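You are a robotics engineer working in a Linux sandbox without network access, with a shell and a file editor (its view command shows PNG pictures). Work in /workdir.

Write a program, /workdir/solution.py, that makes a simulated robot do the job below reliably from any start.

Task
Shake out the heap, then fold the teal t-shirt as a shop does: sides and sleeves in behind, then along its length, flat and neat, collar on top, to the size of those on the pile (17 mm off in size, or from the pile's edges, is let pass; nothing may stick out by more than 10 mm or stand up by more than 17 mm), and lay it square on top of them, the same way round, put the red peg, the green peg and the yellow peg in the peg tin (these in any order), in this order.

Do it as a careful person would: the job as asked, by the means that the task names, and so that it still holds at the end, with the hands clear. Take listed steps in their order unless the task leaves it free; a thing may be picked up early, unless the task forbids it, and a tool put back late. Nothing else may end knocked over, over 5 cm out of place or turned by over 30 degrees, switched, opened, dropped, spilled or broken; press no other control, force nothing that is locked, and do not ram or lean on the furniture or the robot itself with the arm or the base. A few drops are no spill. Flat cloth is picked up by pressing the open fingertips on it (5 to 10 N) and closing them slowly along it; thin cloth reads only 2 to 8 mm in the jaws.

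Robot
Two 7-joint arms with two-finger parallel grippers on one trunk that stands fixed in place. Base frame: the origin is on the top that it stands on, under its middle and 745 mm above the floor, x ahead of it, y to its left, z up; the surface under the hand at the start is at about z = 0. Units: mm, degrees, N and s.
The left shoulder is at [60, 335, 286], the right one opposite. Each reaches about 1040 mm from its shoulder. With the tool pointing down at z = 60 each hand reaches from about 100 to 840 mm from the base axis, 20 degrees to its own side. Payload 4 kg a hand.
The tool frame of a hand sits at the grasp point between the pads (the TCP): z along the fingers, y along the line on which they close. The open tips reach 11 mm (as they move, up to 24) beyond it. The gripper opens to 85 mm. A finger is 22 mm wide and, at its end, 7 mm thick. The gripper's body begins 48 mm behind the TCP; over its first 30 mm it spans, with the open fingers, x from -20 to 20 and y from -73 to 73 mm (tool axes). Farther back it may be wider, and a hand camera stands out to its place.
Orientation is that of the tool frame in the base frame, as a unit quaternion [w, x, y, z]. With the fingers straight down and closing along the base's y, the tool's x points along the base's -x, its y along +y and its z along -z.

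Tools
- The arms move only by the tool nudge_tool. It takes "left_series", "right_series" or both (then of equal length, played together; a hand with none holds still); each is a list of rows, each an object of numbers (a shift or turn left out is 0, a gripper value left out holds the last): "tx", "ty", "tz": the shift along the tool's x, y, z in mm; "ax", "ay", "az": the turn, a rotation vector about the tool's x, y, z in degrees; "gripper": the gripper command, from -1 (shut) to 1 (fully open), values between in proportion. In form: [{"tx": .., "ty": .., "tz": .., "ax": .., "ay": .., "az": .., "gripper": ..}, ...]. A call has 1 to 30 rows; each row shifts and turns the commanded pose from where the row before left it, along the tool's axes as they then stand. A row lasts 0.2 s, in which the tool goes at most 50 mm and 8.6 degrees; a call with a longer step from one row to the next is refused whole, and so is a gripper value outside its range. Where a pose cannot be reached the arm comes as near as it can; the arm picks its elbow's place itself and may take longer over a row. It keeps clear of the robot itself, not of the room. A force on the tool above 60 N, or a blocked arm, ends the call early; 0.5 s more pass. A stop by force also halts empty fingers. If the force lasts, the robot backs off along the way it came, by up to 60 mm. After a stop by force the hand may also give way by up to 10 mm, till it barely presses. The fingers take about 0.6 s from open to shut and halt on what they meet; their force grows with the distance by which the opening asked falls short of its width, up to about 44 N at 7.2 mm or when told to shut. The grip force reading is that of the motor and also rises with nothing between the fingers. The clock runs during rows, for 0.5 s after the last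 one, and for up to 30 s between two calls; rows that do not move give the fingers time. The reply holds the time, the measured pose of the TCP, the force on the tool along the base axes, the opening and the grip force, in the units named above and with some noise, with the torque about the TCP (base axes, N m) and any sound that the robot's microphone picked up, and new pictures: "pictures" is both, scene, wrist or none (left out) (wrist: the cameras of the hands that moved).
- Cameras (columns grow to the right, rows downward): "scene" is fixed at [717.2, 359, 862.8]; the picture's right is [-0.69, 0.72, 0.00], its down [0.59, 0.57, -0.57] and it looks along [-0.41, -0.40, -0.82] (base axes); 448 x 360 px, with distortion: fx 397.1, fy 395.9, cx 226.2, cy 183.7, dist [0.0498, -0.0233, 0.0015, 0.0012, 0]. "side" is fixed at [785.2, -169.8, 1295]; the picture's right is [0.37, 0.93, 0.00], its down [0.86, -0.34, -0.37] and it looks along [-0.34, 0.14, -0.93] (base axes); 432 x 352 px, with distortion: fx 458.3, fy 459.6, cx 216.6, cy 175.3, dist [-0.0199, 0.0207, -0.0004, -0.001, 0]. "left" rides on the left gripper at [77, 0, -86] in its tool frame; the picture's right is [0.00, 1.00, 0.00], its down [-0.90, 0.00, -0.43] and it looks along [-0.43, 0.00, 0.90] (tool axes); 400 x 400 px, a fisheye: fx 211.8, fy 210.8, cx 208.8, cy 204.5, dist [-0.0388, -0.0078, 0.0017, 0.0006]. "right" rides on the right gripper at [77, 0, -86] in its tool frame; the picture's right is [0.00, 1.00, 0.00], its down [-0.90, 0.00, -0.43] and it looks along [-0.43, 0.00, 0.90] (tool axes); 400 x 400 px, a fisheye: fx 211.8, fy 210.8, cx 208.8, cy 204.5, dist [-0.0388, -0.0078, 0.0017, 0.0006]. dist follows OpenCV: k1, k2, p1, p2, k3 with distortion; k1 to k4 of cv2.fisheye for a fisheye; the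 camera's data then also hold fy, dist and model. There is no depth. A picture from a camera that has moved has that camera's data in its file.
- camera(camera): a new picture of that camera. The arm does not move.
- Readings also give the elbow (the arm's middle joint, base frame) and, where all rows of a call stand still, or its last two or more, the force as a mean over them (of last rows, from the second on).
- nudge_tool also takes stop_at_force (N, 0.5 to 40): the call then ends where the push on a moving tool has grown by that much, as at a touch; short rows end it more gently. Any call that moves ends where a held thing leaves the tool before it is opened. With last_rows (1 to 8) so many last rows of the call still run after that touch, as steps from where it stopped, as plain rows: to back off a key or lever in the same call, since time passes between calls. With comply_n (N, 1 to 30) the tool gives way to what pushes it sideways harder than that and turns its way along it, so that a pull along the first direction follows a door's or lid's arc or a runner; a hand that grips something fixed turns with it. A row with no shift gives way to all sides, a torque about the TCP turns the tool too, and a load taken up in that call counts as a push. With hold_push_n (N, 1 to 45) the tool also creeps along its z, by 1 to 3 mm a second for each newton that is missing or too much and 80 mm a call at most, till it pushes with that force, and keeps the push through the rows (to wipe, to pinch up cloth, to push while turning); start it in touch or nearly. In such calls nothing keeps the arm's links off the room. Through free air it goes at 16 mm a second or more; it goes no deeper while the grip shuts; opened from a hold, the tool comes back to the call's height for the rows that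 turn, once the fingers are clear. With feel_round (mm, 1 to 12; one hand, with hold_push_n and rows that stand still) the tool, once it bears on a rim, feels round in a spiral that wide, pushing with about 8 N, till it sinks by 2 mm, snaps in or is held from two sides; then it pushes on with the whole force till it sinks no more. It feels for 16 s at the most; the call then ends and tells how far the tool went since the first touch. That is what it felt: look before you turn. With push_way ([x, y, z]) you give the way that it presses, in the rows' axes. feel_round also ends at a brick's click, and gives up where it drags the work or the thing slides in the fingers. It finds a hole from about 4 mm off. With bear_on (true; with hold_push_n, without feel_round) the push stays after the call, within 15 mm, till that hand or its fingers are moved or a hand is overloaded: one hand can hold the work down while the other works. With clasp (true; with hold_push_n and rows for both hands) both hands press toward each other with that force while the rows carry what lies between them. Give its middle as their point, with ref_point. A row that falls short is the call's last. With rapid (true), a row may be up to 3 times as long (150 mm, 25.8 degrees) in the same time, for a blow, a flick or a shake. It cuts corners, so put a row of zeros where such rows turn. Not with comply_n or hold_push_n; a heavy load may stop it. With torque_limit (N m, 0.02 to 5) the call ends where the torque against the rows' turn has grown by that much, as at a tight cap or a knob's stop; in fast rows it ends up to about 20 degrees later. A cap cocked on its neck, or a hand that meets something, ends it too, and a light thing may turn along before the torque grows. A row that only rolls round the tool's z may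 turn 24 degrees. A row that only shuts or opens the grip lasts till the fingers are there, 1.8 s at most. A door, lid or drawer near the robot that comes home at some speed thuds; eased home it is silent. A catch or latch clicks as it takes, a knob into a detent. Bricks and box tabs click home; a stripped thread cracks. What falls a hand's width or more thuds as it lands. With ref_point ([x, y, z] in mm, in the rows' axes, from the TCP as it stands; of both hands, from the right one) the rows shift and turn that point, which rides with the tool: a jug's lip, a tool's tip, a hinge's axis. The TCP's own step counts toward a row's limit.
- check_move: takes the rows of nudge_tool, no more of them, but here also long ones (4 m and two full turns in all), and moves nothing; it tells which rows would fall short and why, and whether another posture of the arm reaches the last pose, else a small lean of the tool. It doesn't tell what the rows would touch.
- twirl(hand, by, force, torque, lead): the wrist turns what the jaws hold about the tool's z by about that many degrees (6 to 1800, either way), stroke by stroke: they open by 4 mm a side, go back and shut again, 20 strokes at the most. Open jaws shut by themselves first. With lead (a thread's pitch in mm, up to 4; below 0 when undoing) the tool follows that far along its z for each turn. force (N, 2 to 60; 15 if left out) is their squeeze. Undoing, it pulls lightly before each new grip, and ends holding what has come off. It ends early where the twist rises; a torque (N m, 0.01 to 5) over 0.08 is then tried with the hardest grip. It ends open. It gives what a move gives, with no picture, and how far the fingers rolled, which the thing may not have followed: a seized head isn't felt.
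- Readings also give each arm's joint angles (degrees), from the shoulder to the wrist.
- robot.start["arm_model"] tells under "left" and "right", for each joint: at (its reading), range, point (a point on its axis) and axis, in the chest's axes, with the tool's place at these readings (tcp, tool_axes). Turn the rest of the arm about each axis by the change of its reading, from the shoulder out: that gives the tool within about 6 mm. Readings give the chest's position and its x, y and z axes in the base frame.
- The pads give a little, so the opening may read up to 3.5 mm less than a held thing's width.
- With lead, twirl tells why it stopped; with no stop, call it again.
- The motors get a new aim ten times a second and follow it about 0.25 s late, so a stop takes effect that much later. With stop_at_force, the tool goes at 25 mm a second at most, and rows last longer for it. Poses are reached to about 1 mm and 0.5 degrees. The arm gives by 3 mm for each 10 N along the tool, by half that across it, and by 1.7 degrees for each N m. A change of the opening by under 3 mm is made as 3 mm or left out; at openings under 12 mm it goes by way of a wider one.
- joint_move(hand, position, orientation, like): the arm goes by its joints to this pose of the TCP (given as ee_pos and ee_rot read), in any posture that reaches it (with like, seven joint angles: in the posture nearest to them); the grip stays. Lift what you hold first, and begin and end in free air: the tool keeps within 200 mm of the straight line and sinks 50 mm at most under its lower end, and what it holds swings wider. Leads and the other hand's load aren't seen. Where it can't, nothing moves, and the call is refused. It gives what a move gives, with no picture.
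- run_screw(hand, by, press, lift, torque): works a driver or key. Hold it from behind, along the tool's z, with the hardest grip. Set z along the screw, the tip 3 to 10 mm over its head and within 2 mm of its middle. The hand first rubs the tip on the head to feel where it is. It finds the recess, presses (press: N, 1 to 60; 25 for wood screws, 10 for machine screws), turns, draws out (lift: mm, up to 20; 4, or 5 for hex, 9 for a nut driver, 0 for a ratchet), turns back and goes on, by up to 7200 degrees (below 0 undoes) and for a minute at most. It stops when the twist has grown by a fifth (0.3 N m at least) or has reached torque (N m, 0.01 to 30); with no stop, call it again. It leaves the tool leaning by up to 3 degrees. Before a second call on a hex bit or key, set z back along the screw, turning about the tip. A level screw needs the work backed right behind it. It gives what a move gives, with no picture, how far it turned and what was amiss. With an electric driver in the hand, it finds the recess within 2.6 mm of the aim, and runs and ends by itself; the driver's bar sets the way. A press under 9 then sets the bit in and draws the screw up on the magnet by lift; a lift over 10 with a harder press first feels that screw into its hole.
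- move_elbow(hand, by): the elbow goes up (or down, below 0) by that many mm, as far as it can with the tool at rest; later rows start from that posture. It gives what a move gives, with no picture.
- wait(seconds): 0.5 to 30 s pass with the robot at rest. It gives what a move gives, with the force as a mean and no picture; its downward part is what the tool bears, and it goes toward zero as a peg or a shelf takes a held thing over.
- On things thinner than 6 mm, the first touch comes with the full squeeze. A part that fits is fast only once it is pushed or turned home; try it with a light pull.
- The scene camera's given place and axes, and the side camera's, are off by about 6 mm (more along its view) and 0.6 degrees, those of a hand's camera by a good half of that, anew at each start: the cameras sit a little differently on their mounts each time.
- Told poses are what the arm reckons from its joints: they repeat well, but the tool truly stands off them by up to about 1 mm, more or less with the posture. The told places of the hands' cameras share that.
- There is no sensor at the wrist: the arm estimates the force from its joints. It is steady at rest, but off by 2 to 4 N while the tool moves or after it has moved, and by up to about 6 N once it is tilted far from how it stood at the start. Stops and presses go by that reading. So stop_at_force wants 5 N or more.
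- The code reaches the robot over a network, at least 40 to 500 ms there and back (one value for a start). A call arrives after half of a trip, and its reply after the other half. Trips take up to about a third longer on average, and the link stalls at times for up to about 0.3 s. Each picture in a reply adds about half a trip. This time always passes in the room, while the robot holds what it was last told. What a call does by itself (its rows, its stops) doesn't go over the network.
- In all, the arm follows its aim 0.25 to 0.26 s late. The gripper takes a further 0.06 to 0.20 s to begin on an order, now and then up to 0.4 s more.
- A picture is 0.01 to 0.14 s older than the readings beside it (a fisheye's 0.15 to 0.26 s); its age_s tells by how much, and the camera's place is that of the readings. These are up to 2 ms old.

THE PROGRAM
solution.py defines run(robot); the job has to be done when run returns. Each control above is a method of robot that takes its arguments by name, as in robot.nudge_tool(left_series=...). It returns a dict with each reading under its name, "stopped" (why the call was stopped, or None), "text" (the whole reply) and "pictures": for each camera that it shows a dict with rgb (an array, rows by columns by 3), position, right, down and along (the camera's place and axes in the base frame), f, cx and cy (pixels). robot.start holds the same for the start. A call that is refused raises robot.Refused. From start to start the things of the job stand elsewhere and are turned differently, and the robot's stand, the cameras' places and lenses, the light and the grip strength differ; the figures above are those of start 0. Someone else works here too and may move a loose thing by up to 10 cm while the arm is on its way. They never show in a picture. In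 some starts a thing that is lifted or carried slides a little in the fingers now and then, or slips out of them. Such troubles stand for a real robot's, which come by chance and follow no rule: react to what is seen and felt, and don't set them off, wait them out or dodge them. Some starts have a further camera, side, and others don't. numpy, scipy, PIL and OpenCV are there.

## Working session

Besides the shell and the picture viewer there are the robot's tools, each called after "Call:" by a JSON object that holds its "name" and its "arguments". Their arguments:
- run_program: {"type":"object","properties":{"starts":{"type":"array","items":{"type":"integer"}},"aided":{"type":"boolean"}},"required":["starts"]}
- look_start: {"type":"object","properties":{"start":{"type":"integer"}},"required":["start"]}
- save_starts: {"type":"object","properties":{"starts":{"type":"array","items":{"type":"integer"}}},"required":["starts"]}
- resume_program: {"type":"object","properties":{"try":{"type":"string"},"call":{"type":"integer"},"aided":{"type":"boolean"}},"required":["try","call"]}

Start 0 reads:
clock: 0.0
left_ee_pos: [422.3, 182.2, 352.5]
left_ee_rot: [0.0, 0.001, 1.0, 0.0]
left_wrist_force: [0.0, 0.0, 0.0]
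left_ft_torque: [0.0, 0.0, 0.0]
left_gripper_width: 85.1
left_grip_force: 0.1
left_joint angles: [2.3, 12.4, -25.1, 85.3, 5.3, 83.4, 152.6]
left_elbow: [147.9, 331.9, 697.1]
right_ee_pos: [439.6, -136.0, 300.5]
right_ee_rot: [0.001, 0.0, 1.0, 0.0]
right_wrist_force: [0.0, 0.0, 0.0]
right_ft_torque: [0.0, 0.0, 0.0]
right_gripper_width: 85.1
right_grip_force: 0.0
right_joint angles: [0.1, 21.1, -38.5, 86.7, 13.4, 76.8, 140.2]
right_elbow: [207.1, -336.9, 680.0]
chest position: [0.0, 0.1, 285.8]
chest axes: [[1.0, -0.0004, 0.0], [0.0004, 1.0, 0.0], [0.0, 0.0, 1.0]]
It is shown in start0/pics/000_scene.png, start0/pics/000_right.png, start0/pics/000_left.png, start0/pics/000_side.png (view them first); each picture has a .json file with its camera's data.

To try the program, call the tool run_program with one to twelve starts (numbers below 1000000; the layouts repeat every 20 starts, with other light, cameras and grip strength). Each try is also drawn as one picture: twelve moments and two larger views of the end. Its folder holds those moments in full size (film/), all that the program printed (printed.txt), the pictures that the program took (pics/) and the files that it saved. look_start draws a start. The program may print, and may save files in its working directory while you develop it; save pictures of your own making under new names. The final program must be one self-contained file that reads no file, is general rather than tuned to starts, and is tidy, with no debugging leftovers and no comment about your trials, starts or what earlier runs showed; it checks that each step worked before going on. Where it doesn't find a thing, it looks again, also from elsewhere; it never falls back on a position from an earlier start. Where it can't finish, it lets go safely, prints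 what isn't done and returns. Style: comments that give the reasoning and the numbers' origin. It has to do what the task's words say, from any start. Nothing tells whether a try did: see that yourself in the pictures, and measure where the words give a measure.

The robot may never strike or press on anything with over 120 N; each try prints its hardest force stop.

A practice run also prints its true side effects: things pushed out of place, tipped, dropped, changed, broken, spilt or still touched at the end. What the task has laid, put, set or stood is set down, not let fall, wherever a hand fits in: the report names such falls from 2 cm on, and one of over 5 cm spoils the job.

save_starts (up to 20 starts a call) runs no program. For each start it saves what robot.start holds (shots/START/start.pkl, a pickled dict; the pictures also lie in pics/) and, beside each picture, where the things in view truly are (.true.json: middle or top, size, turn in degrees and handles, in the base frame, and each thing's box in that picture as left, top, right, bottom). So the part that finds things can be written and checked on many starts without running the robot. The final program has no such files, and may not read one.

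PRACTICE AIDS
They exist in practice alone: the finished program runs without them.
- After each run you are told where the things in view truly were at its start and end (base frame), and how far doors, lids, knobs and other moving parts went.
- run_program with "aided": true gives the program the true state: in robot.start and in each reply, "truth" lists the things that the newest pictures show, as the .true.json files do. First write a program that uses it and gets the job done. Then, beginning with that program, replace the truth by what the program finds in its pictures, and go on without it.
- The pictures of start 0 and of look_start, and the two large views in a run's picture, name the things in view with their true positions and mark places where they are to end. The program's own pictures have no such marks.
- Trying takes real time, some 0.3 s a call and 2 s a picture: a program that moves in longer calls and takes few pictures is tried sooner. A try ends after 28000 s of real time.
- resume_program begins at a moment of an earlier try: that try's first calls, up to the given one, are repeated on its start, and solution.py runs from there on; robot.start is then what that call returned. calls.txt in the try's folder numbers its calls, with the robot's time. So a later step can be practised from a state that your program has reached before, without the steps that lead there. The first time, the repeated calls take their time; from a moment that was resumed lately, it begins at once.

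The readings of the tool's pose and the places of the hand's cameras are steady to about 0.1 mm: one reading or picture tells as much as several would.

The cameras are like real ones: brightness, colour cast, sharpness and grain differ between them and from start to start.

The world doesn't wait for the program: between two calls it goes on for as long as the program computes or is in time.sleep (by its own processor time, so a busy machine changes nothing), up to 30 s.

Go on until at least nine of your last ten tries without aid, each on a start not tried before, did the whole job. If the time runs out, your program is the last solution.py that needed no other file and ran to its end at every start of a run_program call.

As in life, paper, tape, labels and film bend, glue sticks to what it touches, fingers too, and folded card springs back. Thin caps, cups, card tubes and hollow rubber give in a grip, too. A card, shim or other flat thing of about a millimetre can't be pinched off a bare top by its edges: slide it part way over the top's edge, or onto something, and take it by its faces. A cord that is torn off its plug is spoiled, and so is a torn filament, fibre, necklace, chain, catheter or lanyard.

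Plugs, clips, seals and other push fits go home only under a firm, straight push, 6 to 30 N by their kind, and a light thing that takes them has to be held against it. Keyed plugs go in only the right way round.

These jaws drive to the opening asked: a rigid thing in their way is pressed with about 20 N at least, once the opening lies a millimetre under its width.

```bash
cd /workdir; ls -laR . | head -60; cat start0/pics/*.json; nproc; free -g; python3 -c "import cv2, scipy, numpy; print(cv2.__version__, scipy.__version__, numpy.__version__)"; pip list 2>/dev/null
```

```text
.:
total 16
drwxr-xr-x  4 agent agent 4096 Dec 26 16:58 .
drwxr-xr-x 22 root  root  4096 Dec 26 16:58 ..
drwxr-xr-x  2 agent agent 4096 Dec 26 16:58 pics
drwxr-xr-x  3 agent agent 4096 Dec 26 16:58 start0

./pics:
total 8
drwxr-xr-x 2 agent agent 4096 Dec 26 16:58 .
drwxr-xr-x 4 agent agent 4096 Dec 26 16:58 ..

./start0:
total 12
drwxr-xr-x 3 agent agent 4096 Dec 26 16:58 .
drwxr-xr-x 4 agent agent 4096 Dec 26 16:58 ..
drwxr-xr-x 2 agent agent 4096 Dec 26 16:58 pics

./start0/pics:
total 1032
drwxr-xr-x 2 agent agent   4096 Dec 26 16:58 .
drwxr-xr-x 3 agent agent   4096 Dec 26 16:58 ..
-rw-r--r-- 1 agent agent    269 Jan  1  1970 000_left.json
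-rw-r--r-- 1 agent agent 256109 Jan  1  1970 000_left.png
-rw-r--r-- 1 agent agent    269 Jan  1  1970 000_right.json
-rw-r--r-- 1 agent agent 253916 Jan  1  1970 000_right.png
-rw-r--r-- 1 agent agent    271 Jan  1  1970 000_scene.json
-rw-r--r-- 1 agent agent 266183 Jan  1  1970 000_scene.png
-rw-r--r-- 1 agent agent    273 Jan  1  1970 000_side.json
-rw-r--r-- 1 agent agent 253469 Jan  1  1970 000_side.png
{"position": [345.3, 182.1, 438.7], "right": [0.0012, 1.0, 0.0011], "down": [0.9023, -0.0016, 0.4312], "along": [0.4312, 0.0005, -0.9023], "f": 211.8, "cx": 208.8, "cy": 204.5, "fy": 210.8, "dist": [-0.0388, -0.0078, 0.0017, 0.0006], "model": "fisheye", "age_s": 0.175}{"position": [363.2, -135.5, 386.5], "right": [0.0006, 1.0, 0.0006], "down": [0.9015, -0.0008, 0.4326], "along": [0.4326, 0.0003, -0.9015], "f": 211.8, "cx": 208.8, "cy": 204.5, "fy": 210.8, "dist": [-0.0388, -0.0078, 0.0017, 0.0006], "model": "fisheye", "age_s": 0.21}{"position": [717.2, 359.0, 862.8], "right": [-0.6947, 0.7193, 0.0], "down": [0.59, 0.5699, -0.5719], "along": [-0.4114, -0.3973, -0.8203], "f": 397.1, "cx": 226.2, "cy": 183.7, "fy": 395.9, "dist": [0.0498, -0.0233, 0.0015, 0.0012, 0], "model": "radial", "age_s": 0.037}{"position": [785.2, -169.8, 1295.0], "right": [0.3708, 0.9287, 0.0], "down": [0.863, -0.3446, -0.3695], "along": [-0.3431, 0.137, -0.9292], "f": 458.3, "cx": 216.6, "cy": 175.3, "fy": 459.6, "dist": [-0.0199, 0.0207, -0.0004, -0.001, 0], "model": "radial", "age_s": 0.052}2
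               total        used        free      shared  buff/cache   available
Mem:               3           0           3           0           0           3
Swap:              0           0           0
4.12.0 1.16.1 2.3.5
```

View /workdir/start0/pics/000_scene.png

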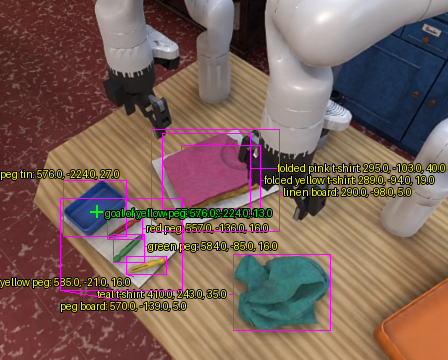

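View /workdir/start0/pics/000_side.png

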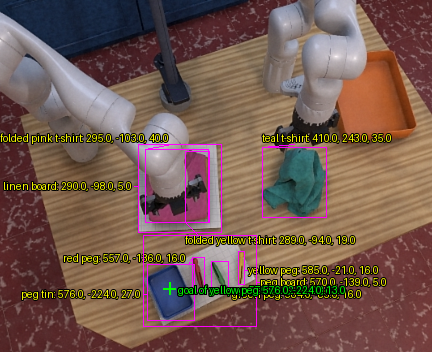

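View /workdir/start0/pics/000_left.png

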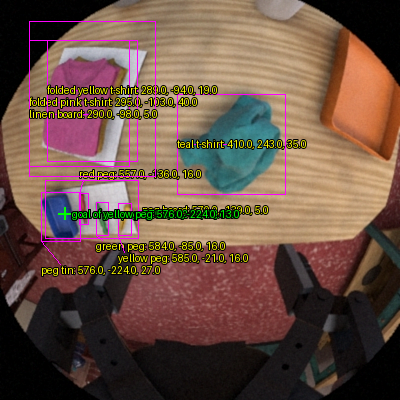

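View /workdir/start0/pics/000_right.png

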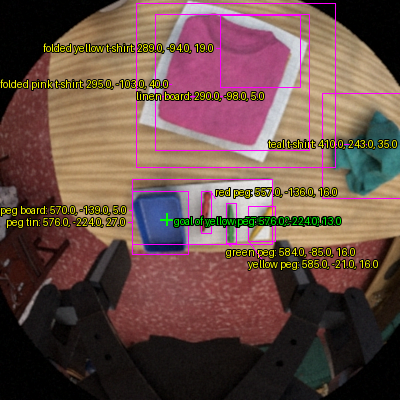

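Call:
{"name": "save_starts", "arguments": {"starts": [0,1,2,3,4,5,6,7,8,9,10,11,12,13,14,15,16,17,18,19]}}

```text
shots/0: start.pkl, pics/000_scene.true.json, pics/000_right.true.json, pics/000_left.true.json, pics/000_side.true.json
shots/1: start.pkl, pics/000_scene.true.json, pics/000_right.true.json, pics/000_left.true.json, pics/000_side.true.json
shots/2: start.pkl, pics/000_scene.true.json, pics/000_right.true.json, pics/000_left.true.json, pics/000_side.true.json
shots/3: start.pkl, pics/000_scene.true.json, pics/000_right.true.json, pics/000_left.true.json, pics/000_side.true.json
shots/4: start.pkl, pics/000_scene.true.json, pics/000_right.true.json, pics/000_left.true.json, pics/000_side.true.json
shots/5: start.pkl, pics/000_scene.true.json, pics/000_right.true.json, pics/000_left.true.json, pics/000_side.true.json
shots/6: start.pkl, pics/000_scene.true.json, pics/000_right.true.json, pics/000_left.true.json, pics/000_side.true.json
shots/7: start.pkl, pics/000_scene.true.json, pics/000_right.true.json, pics/000_left.true.json, pics/000_side.true.json
shots/8: start.pkl, pics/000_scene.true.json, pics/000_right.true.json, pics/000_left.true.json, pics/000_side.true.json
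shots/9: start.pkl, pics/000_scene.true.json, pics/000_right.true.json, pics/000_left.true.json, pics/000_side.true.json
shots/10: start.pkl, pics/000_scene.true.json, pics/000_right.true.json, pics/000_left.true.json, pics/000_side.true.json
shots/11: start.pkl, pics/000_scene.true.json, pics/000_right.true.json, pics/000_left.true.json, pics/000_side.true.json
shots/12: start.pkl, pics/000_scene.true.json, pics/000_right.true.json, pics/000_left.true.json, pics/000_side.true.json
shots/13: start.pkl, pics/000_scene.true.json, pics/000_right.true.json, pics/000_left.true.json, pics/000_side.true.json
shots/14: start.pkl, pics/000_scene.true.json, pics/000_right.true.json, pics/000_left.true.json, pics/000_side.true.json
shots/15: start.pkl, pics/000_scene.true.json, pics/000_right.true.json, pics/000_left.true.json, pics/000_side.true.json
shots/16: start.pkl, pics/000_scene.true.json, pics/000_right.true.json, pics/000_left.true.json, pics/000_side.true.json
shots/17: start.pkl, pics/000_scene.true.json, pics/000_right.true.json, pics/000_left.true.json, pics/000_side.true.json
shots/18: start.pkl, pics/000_scene.true.json, pics/000_right.true.json, pics/000_left.true.json, pics/000_side.true.json
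shots/19: start.pkl, pics/000_scene.true.json, pics/000_right.true.json, pics/000_left.true.json, pics/000_side.true.json
```

```bash
cd /workdir; mkdir -p dev view; cat > dev/mont.py <<'E'
import pickle, numpy as np, cv2, sys, json
for cam in ['scene','side','left','right']:
    ims=[]
    for s in range(20):
        d=pickle.load(open(f'shots/{s}/start.pkl','rb'))
        if cam in d['pictures']:
            im=d['pictures'][cam]['rgb'][...,::-1].copy()
            im=cv2.resize(im,(400,340))
        else: im=np.zeros((340,400,3),np.uint8)
        cv2.putText(im,str(s),(5,20),0,0.7,(0,255,255),2)
        ims.append(im)
    M=np.vstack([np.hstack(ims[i*5:i*5+5]) for i in range(4)])
    cv2.imwrite(f'view/m_{cam}.png',M)
for s in range(20):
    d=pickle.load(open(f'shots/{s}/start.pkl','rb'))
    print('---',s,list(d['pictures']),d['left_ee_pos'],d['right_ee_pos'],d['chest position'],d['pictures']['scene']['position'],d['pictures']['scene']['rgb'].shape, d['pictures']['left']['model'],d['pictures']['left']['f'],d['pictures']['left']['rgb'].shape)
    seen={}
    for c in d['pictures']:
        for t in json.load(open(f'shots/{s}/pics/000_{c}.true.json'))['things']:
            if 'centre' in t: seen[t['name']]=t
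    for n,t in sorted(seen.items()):
        print('   ',n,t['centre'],t.get('size'),t.get('yaw'),t.get('top_z',''),t.get('lies_open',''))
E
python3 dev/mont.py
```

```text
--- 0 ['scene', 'right', 'left', 'side'] [422.3, 182.2, 352.5] [439.6, -136.0, 300.5] [0.0, 0.1, 285.8] [717.2 359.  862.8] (360, 448, 3) fisheye 211.8 (400, 400, 3)
    folded pink t-shirt [295.0, -103.0, 40.0] [189.0, 229.0, 21.0] 72.0  
    folded yellow t-shirt [289.0, -94.0, 19.0] [189.0, 229.0, 21.0] 70.0  
    green peg [584.0, -85.0, 16.0] [90.0, 15.0, 15.0] 5.0  
    linen board [290.0, -98.0, 5.0] [240.0, 270.0, 9.0] 71.0  
    peg board [570.0, -139.0, 5.0] [280.0, 140.0, 9.0] 94.0  
    peg tin [576.0, -224.0, 27.0] [125.0, 90.0, 35.0] -176.0  
    red peg [557.0, -136.0, 16.0] [90.0, 15.0, 15.0] 173.0  
    teal t-shirt [410.0, 243.0, 35.0] None None 117.0 0.18
    yellow peg [585.0, -21.0, 16.0] [90.0, 15.0, 15.0] 154.0  
--- 1 ['scene', 'right', 'left', 'side'] [543.4, 12.0, 286.4] [464.2, -554.0, 317.0] [0.0, 0.2, 285.8] [ 920.5 -710.   740.5] (360, 448, 3) fisheye 211.8 (400, 400, 3)
    folded pink t-shirt [351.0, -299.0, 40.0] [189.0, 229.0, 21.0] 83.0  
    folded yellow t-shirt [342.0, -283.0, 19.0] [189.0, 229.0, 21.0] 80.0  
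    green peg [599.0, -338.0, 16.0] [90.0, 15.0, 15.0] -176.0  
    linen board [345.0, -295.0, 5.0] [240.0, 270.0, 9.0] 82.0  
    peg board [606.0, -398.0, 5.0] [280.0, 140.0, 9.0] 97.0  
    peg tin [615.0, -482.0, 27.0] [125.0, 90.0, 35.0] -173.0  
    red peg [609.0, -391.0, 16.0] [90.0, 15.0, 15.0] -169.0  
    teal t-shirt [463.0, -11.0, 32.0] None None 111.0 0.21
    yellow peg [622.0, -252.0, 16.0] [90.0, 15.0, 15.0] -85.0  
--- 2 ['scene', 'right', 'left', 'side'] [459.5, 4.1, 362.7] [385.0, -494.6, 327.7] [0.2, 0.0, 285.8] [1057.1  131.8  668.4] (360, 448, 3) fisheye 211.8 (400, 400, 3)
    folded pink t-shirt [338.0, -288.0, 40.0] [189.0, 229.0, 21.0] 106.0  
    folded yellow t-shirt [325.0, -289.0, 19.0] [189.0, 229.0, 21.0] 104.0  
    green peg [610.0, -367.0, 16.0] [90.0, 15.0, 15.0] 12.0  
    linen board [331.0, -287.0, 5.0] [240.0, 270.0, 9.0] 105.0  
    peg board [611.0, -407.0, 5.0] [280.0, 140.0, 9.0] 84.0  
    peg tin [602.0, -492.0, 27.0] [125.0, 90.0, 35.0] 174.0  
    red peg [611.0, -417.0, 16.0] [90.0, 15.0, 15.0] 167.0  
    teal t-shirt [457.0, -29.0, 32.0] None None 111.0 0.21
    yellow peg [619.0, -293.0, 16.0] [90.0, 15.0, 15.0] -6.0  
--- 3 ['scene', 'right', 'left', 'side'] [458.8, -22.9, 372.1] [480.8, -408.4, 283.1] [-0.1, -0.2, 285.7] [764.2 456.2 628.5] (360, 448, 3) fisheye 211.8 (400, 400, 3)
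    folded pink t-shirt [375.0, -356.0, 40.0] [189.0, 229.0, 21.0] 95.0  
    folded yellow t-shirt [361.0, -352.0, 19.0] [189.0, 229.0, 21.0] 92.0  
    green peg [628.0, -321.0, 16.0] [90.0, 15.0, 15.0] -2.0  
    linen board [368.0, -353.0, 5.0] [240.0, 270.0, 9.0] 94.0  
    peg board [605.0, -380.0, 5.0] [280.0, 140.0, 9.0] 90.0  
    peg tin [633.0, -460.0, 27.0] [125.0, 90.0, 35.0] -170.0  
    red peg [609.0, -374.0, 16.0] [90.0, 15.0, 15.0] -176.0  
    teal t-shirt [463.0, -11.0, 32.0] None None 111.0 0.21
    yellow peg [601.0, -266.0, 16.0] [90.0, 15.0, 15.0] 0.0  
--- 4 ['scene', 'right', 'left', 'side'] [460.0, -15.0, 360.0] [463.1, -400.8, 370.1] [0.0, -0.1, 285.7] [951.7 169.4 765.7] (360, 448, 3) fisheye 211.8 (400, 400, 3)
    folded pink t-shirt [331.0, -308.0, 40.0] [189.0, 229.0, 21.0] 73.0  
    folded yellow t-shirt [324.0, -298.0, 19.0] [189.0, 229.0, 21.0] 71.0  
    green peg [583.0, -329.0, 16.0] [90.0, 15.0, 15.0] 175.0  
    linen board [325.0, -303.0, 5.0] [240.0, 270.0, 9.0] 72.0  
    peg board [581.0, -389.0, 5.0] [280.0, 140.0, 9.0] 88.0  
    peg tin [578.0, -473.0, 27.0] [125.0, 90.0, 35.0] 178.0  
    red peg [562.0, -381.0, 16.0] [90.0, 15.0, 15.0] -15.0  
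    teal t-shirt [457.0, 21.0, 32.0] None None 111.0 0.21
    yellow peg [581.0, -274.0, 16.0] [90.0, 15.0, 15.0] -2.0  
--- 5 ['scene', 'right', 'left', 'side'] [543.8, 1.1, 286.2] [444.7, -471.7, 311.2] [-0.1, 0.1, 285.9] [1327.3 -684.   868.3] (360, 448, 3) fisheye 211.8 (400, 400, 3)
    folded pink t-shirt [358.0, -421.0, 40.0] [189.0, 229.0, 21.0] 107.0  
    folded yellow t-shirt [345.0, -421.0, 19.0] [189.0, 229.0, 21.0] 104.0  
    green peg [625.0, -336.0, 16.0] [90.0, 15.0, 15.0] 172.0  
    linen board [350.0, -419.0, 5.0] [240.0, 270.0, 9.0] 106.0  
    peg board [620.0, -396.0, 5.0] [280.0, 140.0, 9.0] 85.0  
    peg tin [613.0, -480.0, 27.0] [125.0, 90.0, 35.0] 175.0  
    red peg [624.0, -390.0, 16.0] [90.0, 15.0, 15.0] 179.0  
    teal t-shirt [460.0, -33.0, 35.0] None None 117.0 0.18
    yellow peg [625.0, -282.0, 16.0] [90.0, 15.0, 15.0] -5.0  
--- 6 ['scene', 'right', 'left', 'side'] [543.4, -1.7, 289.5] [442.6, -545.5, 268.9] [-0.1, 0.2, 285.8] [ 946.6 -466.5  861.8] (360, 448, 3) fisheye 211.8 (400, 400, 3)
    folded pink t-shirt [359.0, -281.0, 40.0] [189.0, 229.0, 21.0] 95.0  
    folded yellow t-shirt [346.0, -276.0, 19.0] [189.0, 229.0, 21.0] 92.0  
    green peg [610.0, -359.0, 16.0] [90.0, 15.0, 15.0] 175.0  
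    linen board [352.0, -278.0, 5.0] [240.0, 270.0, 9.0] 94.0  
    peg board [608.0, -419.0, 5.0] [280.0, 140.0, 9.0] 88.0  
    peg tin [605.0, -504.0, 27.0] [125.0, 90.0, 35.0] 178.0  
    red peg [612.0, -413.0, 16.0] [90.0, 15.0, 15.0] -178.0  
    teal t-shirt [460.0, -7.0, 35.0] None None 117.0 0.18
    yellow peg [639.0, -301.0, 16.0] [90.0, 15.0, 15.0] 134.0  
--- 7 ['scene', 'right', 'left', 'side'] [472.3, 269.6, 368.7] [372.7, -53.7, 351.8] [0.1, -0.1, 285.7] [1509.2   19.8  894.4] (360, 448, 3) fisheye 211.8 (400, 400, 3)
    folded pink t-shirt [342.0, -104.0, 40.0] [189.0, 229.0, 21.0] 94.0  
    folded yellow t-shirt [329.0, -99.0, 19.0] [189.0, 229.0, 21.0] 91.0  
    green peg [576.0, -122.0, 16.0] [90.0, 15.0, 15.0] -178.0  
    linen board [335.0, -101.0, 5.0] [240.0, 270.0, 9.0] 93.0  
    peg board [581.0, -181.0, 5.0] [280.0, 140.0, 9.0] 95.0  
    peg tin [588.0, -266.0, 27.0] [125.0, 90.0, 35.0] -175.0  
    red peg [663.0, -146.0, 7.0] [90.0, 15.0, 15.0] -93.0  
    teal t-shirt [460.0, 193.0, 35.0] None None 117.0 0.18
    yellow peg [593.0, -4.0, 7.0] [90.0, 15.0, 15.0] 7.0  
--- 8 ['scene', 'right', 'left', 'side'] [455.8, -60.0, 372.1] [462.9, -508.3, 335.0] [0.0, 0.0, 285.9] [ 893.7 -628.2  784.5] (360, 448, 3) fisheye 211.8 (400, 400, 3)
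    folded pink t-shirt [328.0, -352.0, 40.0] [189.0, 229.0, 21.0] 89.0  
    folded yellow t-shirt [318.0, -342.0, 19.0] [189.0, 229.0, 21.0] 86.0  
    green peg [548.0, -393.0, 16.0] [90.0, 15.0, 15.0] 177.0  
    linen board [321.0, -349.0, 5.0] [240.0, 270.0, 9.0] 87.0  
    peg board [547.0, -453.0, 5.0] [280.0, 140.0, 9.0] 90.0  
    peg tin [547.0, -538.0, 27.0] [125.0, 90.0, 35.0] 180.0  
    red peg [552.0, -447.0, 16.0] [90.0, 15.0, 15.0] -176.0  
    teal t-shirt [413.0, -61.0, 32.0] None None 111.0 0.21
    yellow peg [525.0, -317.0, 16.0] [90.0, 15.0, 15.0] -53.0  
--- 9 ['scene', 'right', 'left', 'side'] [453.8, -74.0, 374.6] [432.2, -454.2, 366.7] [-0.2, 0.0, 285.9] [1062.4   86.2  634. ] (360, 448, 3) fisheye 211.8 (400, 400, 3)
    folded pink t-shirt [297.0, -429.0, 40.0] [189.0, 229.0, 21.0] 88.0  
    folded yellow t-shirt [287.0, -419.0, 19.0] [189.0, 229.0, 21.0] 85.0  
    green peg [561.0, -408.0, 16.0] [90.0, 15.0, 15.0] -179.0  
    linen board [290.0, -426.0, 5.0] [240.0, 270.0, 9.0] 86.0  
    peg board [566.0, -468.0, 5.0] [280.0, 140.0, 9.0] 94.0  
    peg tin [572.0, -553.0, 27.0] [125.0, 90.0, 35.0] -176.0  
    red peg [569.0, -462.0, 16.0] [90.0, 15.0, 15.0] -172.0  
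    teal t-shirt [410.0, -83.0, 35.0] None None 117.0 0.18
    yellow peg [568.0, -290.0, 7.0] [90.0, 15.0, 15.0] -23.0  
--- 10 ['scene', 'right', 'left', 'side'] [459.5, 9.8, 376.1] [350.2, -297.9, 355.5] [-0.1, -0.0, 285.7] [974.8 297.2 982.4] (360, 448, 3) fisheye 211.8 (400, 400, 3)
    folded pink t-shirt [349.0, -452.0, 40.0] [189.0, 229.0, 21.0] 112.0  
    folded yellow t-shirt [337.0, -449.0, 19.0] [189.0, 229.0, 21.0] 109.0  
    green peg [705.0, -354.0, 7.0] [90.0, 15.0, 15.0] -86.0  
    linen board [342.0, -451.0, 5.0] [240.0, 270.0, 9.0] 111.0  
    red peg [608.0, -442.0, 16.0] [90.0, 15.0, 15.0] -172.0  
    teal t-shirt [463.0, -61.0, 32.0] None None 111.0 0.21
    yellow peg [618.0, -306.0, 16.0] [90.0, 15.0, 15.0] 100.0  
--- 11 ['scene', 'right', 'left', 'side'] [458.1, 38.7, 376.7] [519.9, -441.5, 271.4] [0.1, -0.0, 285.9] [ 840.9  391.  1026.1] (360, 448, 3) fisheye 211.8 (400, 400, 3)
    folded pink t-shirt [334.0, -352.0, 40.0] [189.0, 229.0, 21.0] 119.0  
    folded yellow t-shirt [322.0, -347.0, 19.0] [189.0, 229.0, 21.0] 116.0  
    green peg [660.0, -336.0, 16.0] [90.0, 15.0, 15.0] -14.0  
    linen board [326.0, -352.0, 5.0] [240.0, 270.0, 9.0] 117.0  
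    peg board [609.0, -391.0, 5.0] [280.0, 140.0, 9.0] 92.0  
    peg tin [613.0, -476.0, 27.0] [125.0, 90.0, 35.0] -178.0  
    red peg [613.0, -385.0, 16.0] [90.0, 15.0, 15.0] -174.0  
    teal t-shirt [463.0, -11.0, 32.0] None None 111.0 0.21
    yellow peg [631.0, -235.0, 7.0] [90.0, 15.0, 15.0] -178.0  
--- 12 ['scene', 'right', 'left', 'side'] [459.8, -13.0, 360.7] [416.3, -482.9, 350.8] [0.0, 0.2, 285.9] [1078.6  -85.8  752.9] (360, 448, 3) fisheye 211.8 (400, 400, 3)
    folded pink t-shirt [335.0, -477.0, 40.0] [189.0, 229.0, 21.0] 119.0  
    folded yellow t-shirt [323.0, -472.0, 19.0] [189.0, 229.0, 21.0] 117.0  
    green peg [622.0, -371.0, 16.0] [90.0, 15.0, 15.0] -158.0  
    linen board [328.0, -477.0, 5.0] [240.0, 270.0, 9.0] 118.0  
    peg board [608.0, -427.0, 5.0] [280.0, 140.0, 9.0] 94.0  
    peg tin [614.0, -512.0, 27.0] [125.0, 90.0, 35.0] -176.0  
    red peg [611.0, -421.0, 16.0] [90.0, 15.0, 15.0] -172.0  
    teal t-shirt [460.0, -57.0, 35.0] None None 117.0 0.18
    yellow peg [596.0, -313.0, 16.0] [90.0, 15.0, 15.0] 4.0  
--- 13 ['scene', 'right', 'left', 'side'] [540.2, 59.8, 290.7] [471.6, -270.5, 315.3] [0.1, 0.1, 285.9] [1126.2  -32.4  917.2] (360, 448, 3) fisheye 211.8 (400, 400, 3)
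    folded pink t-shirt [356.0, -364.0, 40.0] [189.0, 229.0, 21.0] 100.0  
    folded yellow t-shirt [343.0, -364.0, 19.0] [189.0, 229.0, 21.0] 98.0  
    green peg [557.0, -310.0, 16.0] [90.0, 15.0, 15.0] -164.0  
    linen board [349.0, -362.0, 5.0] [240.0, 270.0, 9.0] 99.0  
    peg board [608.0, -367.0, 5.0] [280.0, 140.0, 9.0] 93.0  
    peg tin [612.0, -452.0, 27.0] [125.0, 90.0, 35.0] -177.0  
    red peg [701.0, -330.0, 7.0] [90.0, 15.0, 15.0] -88.0  
    teal t-shirt [460.0, -7.0, 35.0] None None 117.0 0.18
    washing tray [322.0, 340.0, 30.0] [295.0, 225.0, 60.0] 168.0  
    yellow peg [643.0, -236.0, 16.0] [90.0, 15.0, 15.0] 168.0  
--- 14 ['scene', 'right', 'left', 'side'] [459.4, -25.1, 363.9] [448.8, -530.7, 270.6] [-0.1, -0.1, 285.8] [ 831.3 -787.9  701.1] (360, 448, 3) fisheye 211.8 (400, 400, 3)
    folded pink t-shirt [360.0, -378.0, 40.0] [189.0, 229.0, 21.0] 87.0  
    folded yellow t-shirt [350.0, -367.0, 19.0] [189.0, 229.0, 21.0] 85.0  
    green peg [665.0, -287.0, 16.0] [90.0, 15.0, 15.0] -92.0  
    linen board [353.0, -374.0, 5.0] [240.0, 270.0, 9.0] 86.0  
    peg board [601.0, -385.0, 5.0] [280.0, 140.0, 9.0] 91.0  
    peg tin [603.0, -470.0, 27.0] [125.0, 90.0, 35.0] -179.0  
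    red peg [557.0, -355.0, 16.0] [90.0, 15.0, 15.0] 135.0  
    teal t-shirt [457.0, -29.0, 32.0] None None 111.0 0.21
    yellow peg [596.0, -271.0, 16.0] [90.0, 15.0, 15.0] 1.0  
--- 15 ['scene', 'right', 'left', 'side'] [458.7, 27.5, 369.0] [416.6, -555.6, 321.6] [0.0, 0.0, 285.7] [1088.8  136.1  662. ] (360, 448, 3) fisheye 211.8 (400, 400, 3)
    folded pink t-shirt [348.0, -373.0, 40.0] [189.0, 229.0, 21.0] 88.0  
    folded yellow t-shirt [338.0, -363.0, 19.0] [189.0, 229.0, 21.0] 86.0  
    green peg [568.0, -362.0, 16.0] [90.0, 15.0, 15.0] 2.0  
    linen board [342.0, -369.0, 5.0] [240.0, 270.0, 9.0] 87.0  
    peg board [608.0, -394.0, 5.0] [280.0, 140.0, 9.0] 94.0  
    peg tin [614.0, -478.0, 27.0] [125.0, 90.0, 35.0] -176.0  
    red peg [562.0, -405.0, 16.0] [90.0, 15.0, 15.0] 15.0  
    teal t-shirt [460.0, -7.0, 35.0] None None 117.0 0.18
    yellow peg [635.0, -257.0, 16.0] [90.0, 15.0, 15.0] 125.0  
--- 16 ['scene', 'right', 'left', 'side'] [542.9, -15.0, 279.2] [358.7, -287.4, 352.2] [0.1, 0.1, 285.8] [ 895.2 -663.1  702.5] (360, 448, 3) fisheye 211.8 (400, 400, 3)
    folded pink t-shirt [333.0, -239.0, 40.0] [189.0, 229.0, 21.0] 90.0  
    folded yellow t-shirt [322.0, -230.0, 19.0] [189.0, 229.0, 21.0] 87.0  
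    green peg [527.0, -280.0, 16.0] [90.0, 15.0, 15.0] 102.0  
    linen board [326.0, -236.0, 5.0] [240.0, 270.0, 9.0] 88.0  
    peg board [589.0, -328.0, 5.0] [280.0, 140.0, 9.0] 86.0  
    peg tin [583.0, -413.0, 27.0] [125.0, 90.0, 35.0] 176.0  
    red peg [621.0, -317.0, 16.0] [90.0, 15.0, 15.0] -9.0  
    teal t-shirt [457.0, 21.0, 32.0] None None 111.0 0.21
    yellow peg [659.0, -208.0, 16.0] [90.0, 15.0, 15.0] 78.0  
--- 17 ['scene', 'right', 'left', 'side'] [543.5, 5.4, 284.0] [445.2, -452.8, 270.4] [-0.0, -0.2, 285.8] [ 973.1 -410.2  823.6] (360, 448, 3) fisheye 211.8 (400, 400, 3)
    folded pink t-shirt [373.0, -245.0, 40.0] [189.0, 229.0, 21.0] 89.0  
    folded yellow t-shirt [363.0, -236.0, 19.0] [189.0, 229.0, 21.0] 87.0  
    green peg [651.0, -262.0, 16.0] [90.0, 15.0, 15.0] -153.0  
    linen board [366.0, -242.0, 5.0] [240.0, 270.0, 9.0] 88.0  
    peg board [603.0, -332.0, 5.0] [280.0, 140.0, 9.0] 91.0  
    peg tin [605.0, -417.0, 27.0] [125.0, 90.0, 35.0] -179.0  
    red peg [584.0, -343.0, 16.0] [90.0, 15.0, 15.0] 3.0  
    teal t-shirt [460.0, 43.0, 35.0] None None 117.0 0.18
    yellow peg [597.0, -218.0, 16.0] [90.0, 15.0, 15.0] 1.0  
--- 18 ['scene', 'right', 'left', 'side'] [452.8, -79.0, 300.6] [430.3, -508.4, 312.1] [0.0, 0.0, 285.8] [ 781.7 -941.4 1109.4] (360, 448, 3) fisheye 211.8 (400, 400, 3)
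    folded pink t-shirt [298.0, -416.0, 40.0] [189.0, 229.0, 21.0] 98.0  
    folded yellow t-shirt [285.0, -416.0, 19.0] [189.0, 229.0, 21.0] 96.0  
    green peg [557.0, -360.0, 16.0] [90.0, 15.0, 15.0] 177.0  
    linen board [291.0, -414.0, 5.0] [240.0, 270.0, 9.0] 97.0  
    peg board [557.0, -420.0, 5.0] [280.0, 140.0, 9.0] 90.0  
    peg tin [507.0, -486.0, 27.0] [125.0, 90.0, 35.0] 91.0  
    red peg [622.0, -398.0, 16.0] [90.0, 15.0, 15.0] 3.0  
    teal t-shirt [407.0, -79.0, 32.0] None None 111.0 0.21
    yellow peg [604.0, -307.0, 16.0] [90.0, 15.0, 15.0] 17.0  
--- 19 ['scene', 'right', 'left', 'side'] [368.9, 73.7, 349.2] [422.2, -342.8, 293.3] [0.1, -0.1, 285.7] [ 933.4 -701.5  621.5] (360, 448, 3) fisheye 211.8 (400, 400, 3)
    folded pink t-shirt [347.0, -292.0, 40.0] [189.0, 229.0, 21.0] 109.0  
    folded yellow t-shirt [334.0, -291.0, 19.0] [189.0, 229.0, 21.0] 106.0  
    green peg [664.0, -243.0, 16.0] [90.0, 15.0, 15.0] 27.0  
    linen board [340.0, -291.0, 5.0] [240.0, 270.0, 9.0] 108.0  
    peg board [614.0, -301.0, 5.0] [280.0, 140.0, 9.0] 89.0  
    peg tin [612.0, -386.0, 27.0] [125.0, 90.0, 35.0] 179.0  
    red peg [618.0, -295.0, 16.0] [90.0, 15.0, 15.0] -177.0  
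    teal t-shirt [460.0, 43.0, 35.0] None None 117.0 0.18
    yellow peg [612.0, -187.0, 16.0] [90.0, 15.0, 15.0] -1.0  
```

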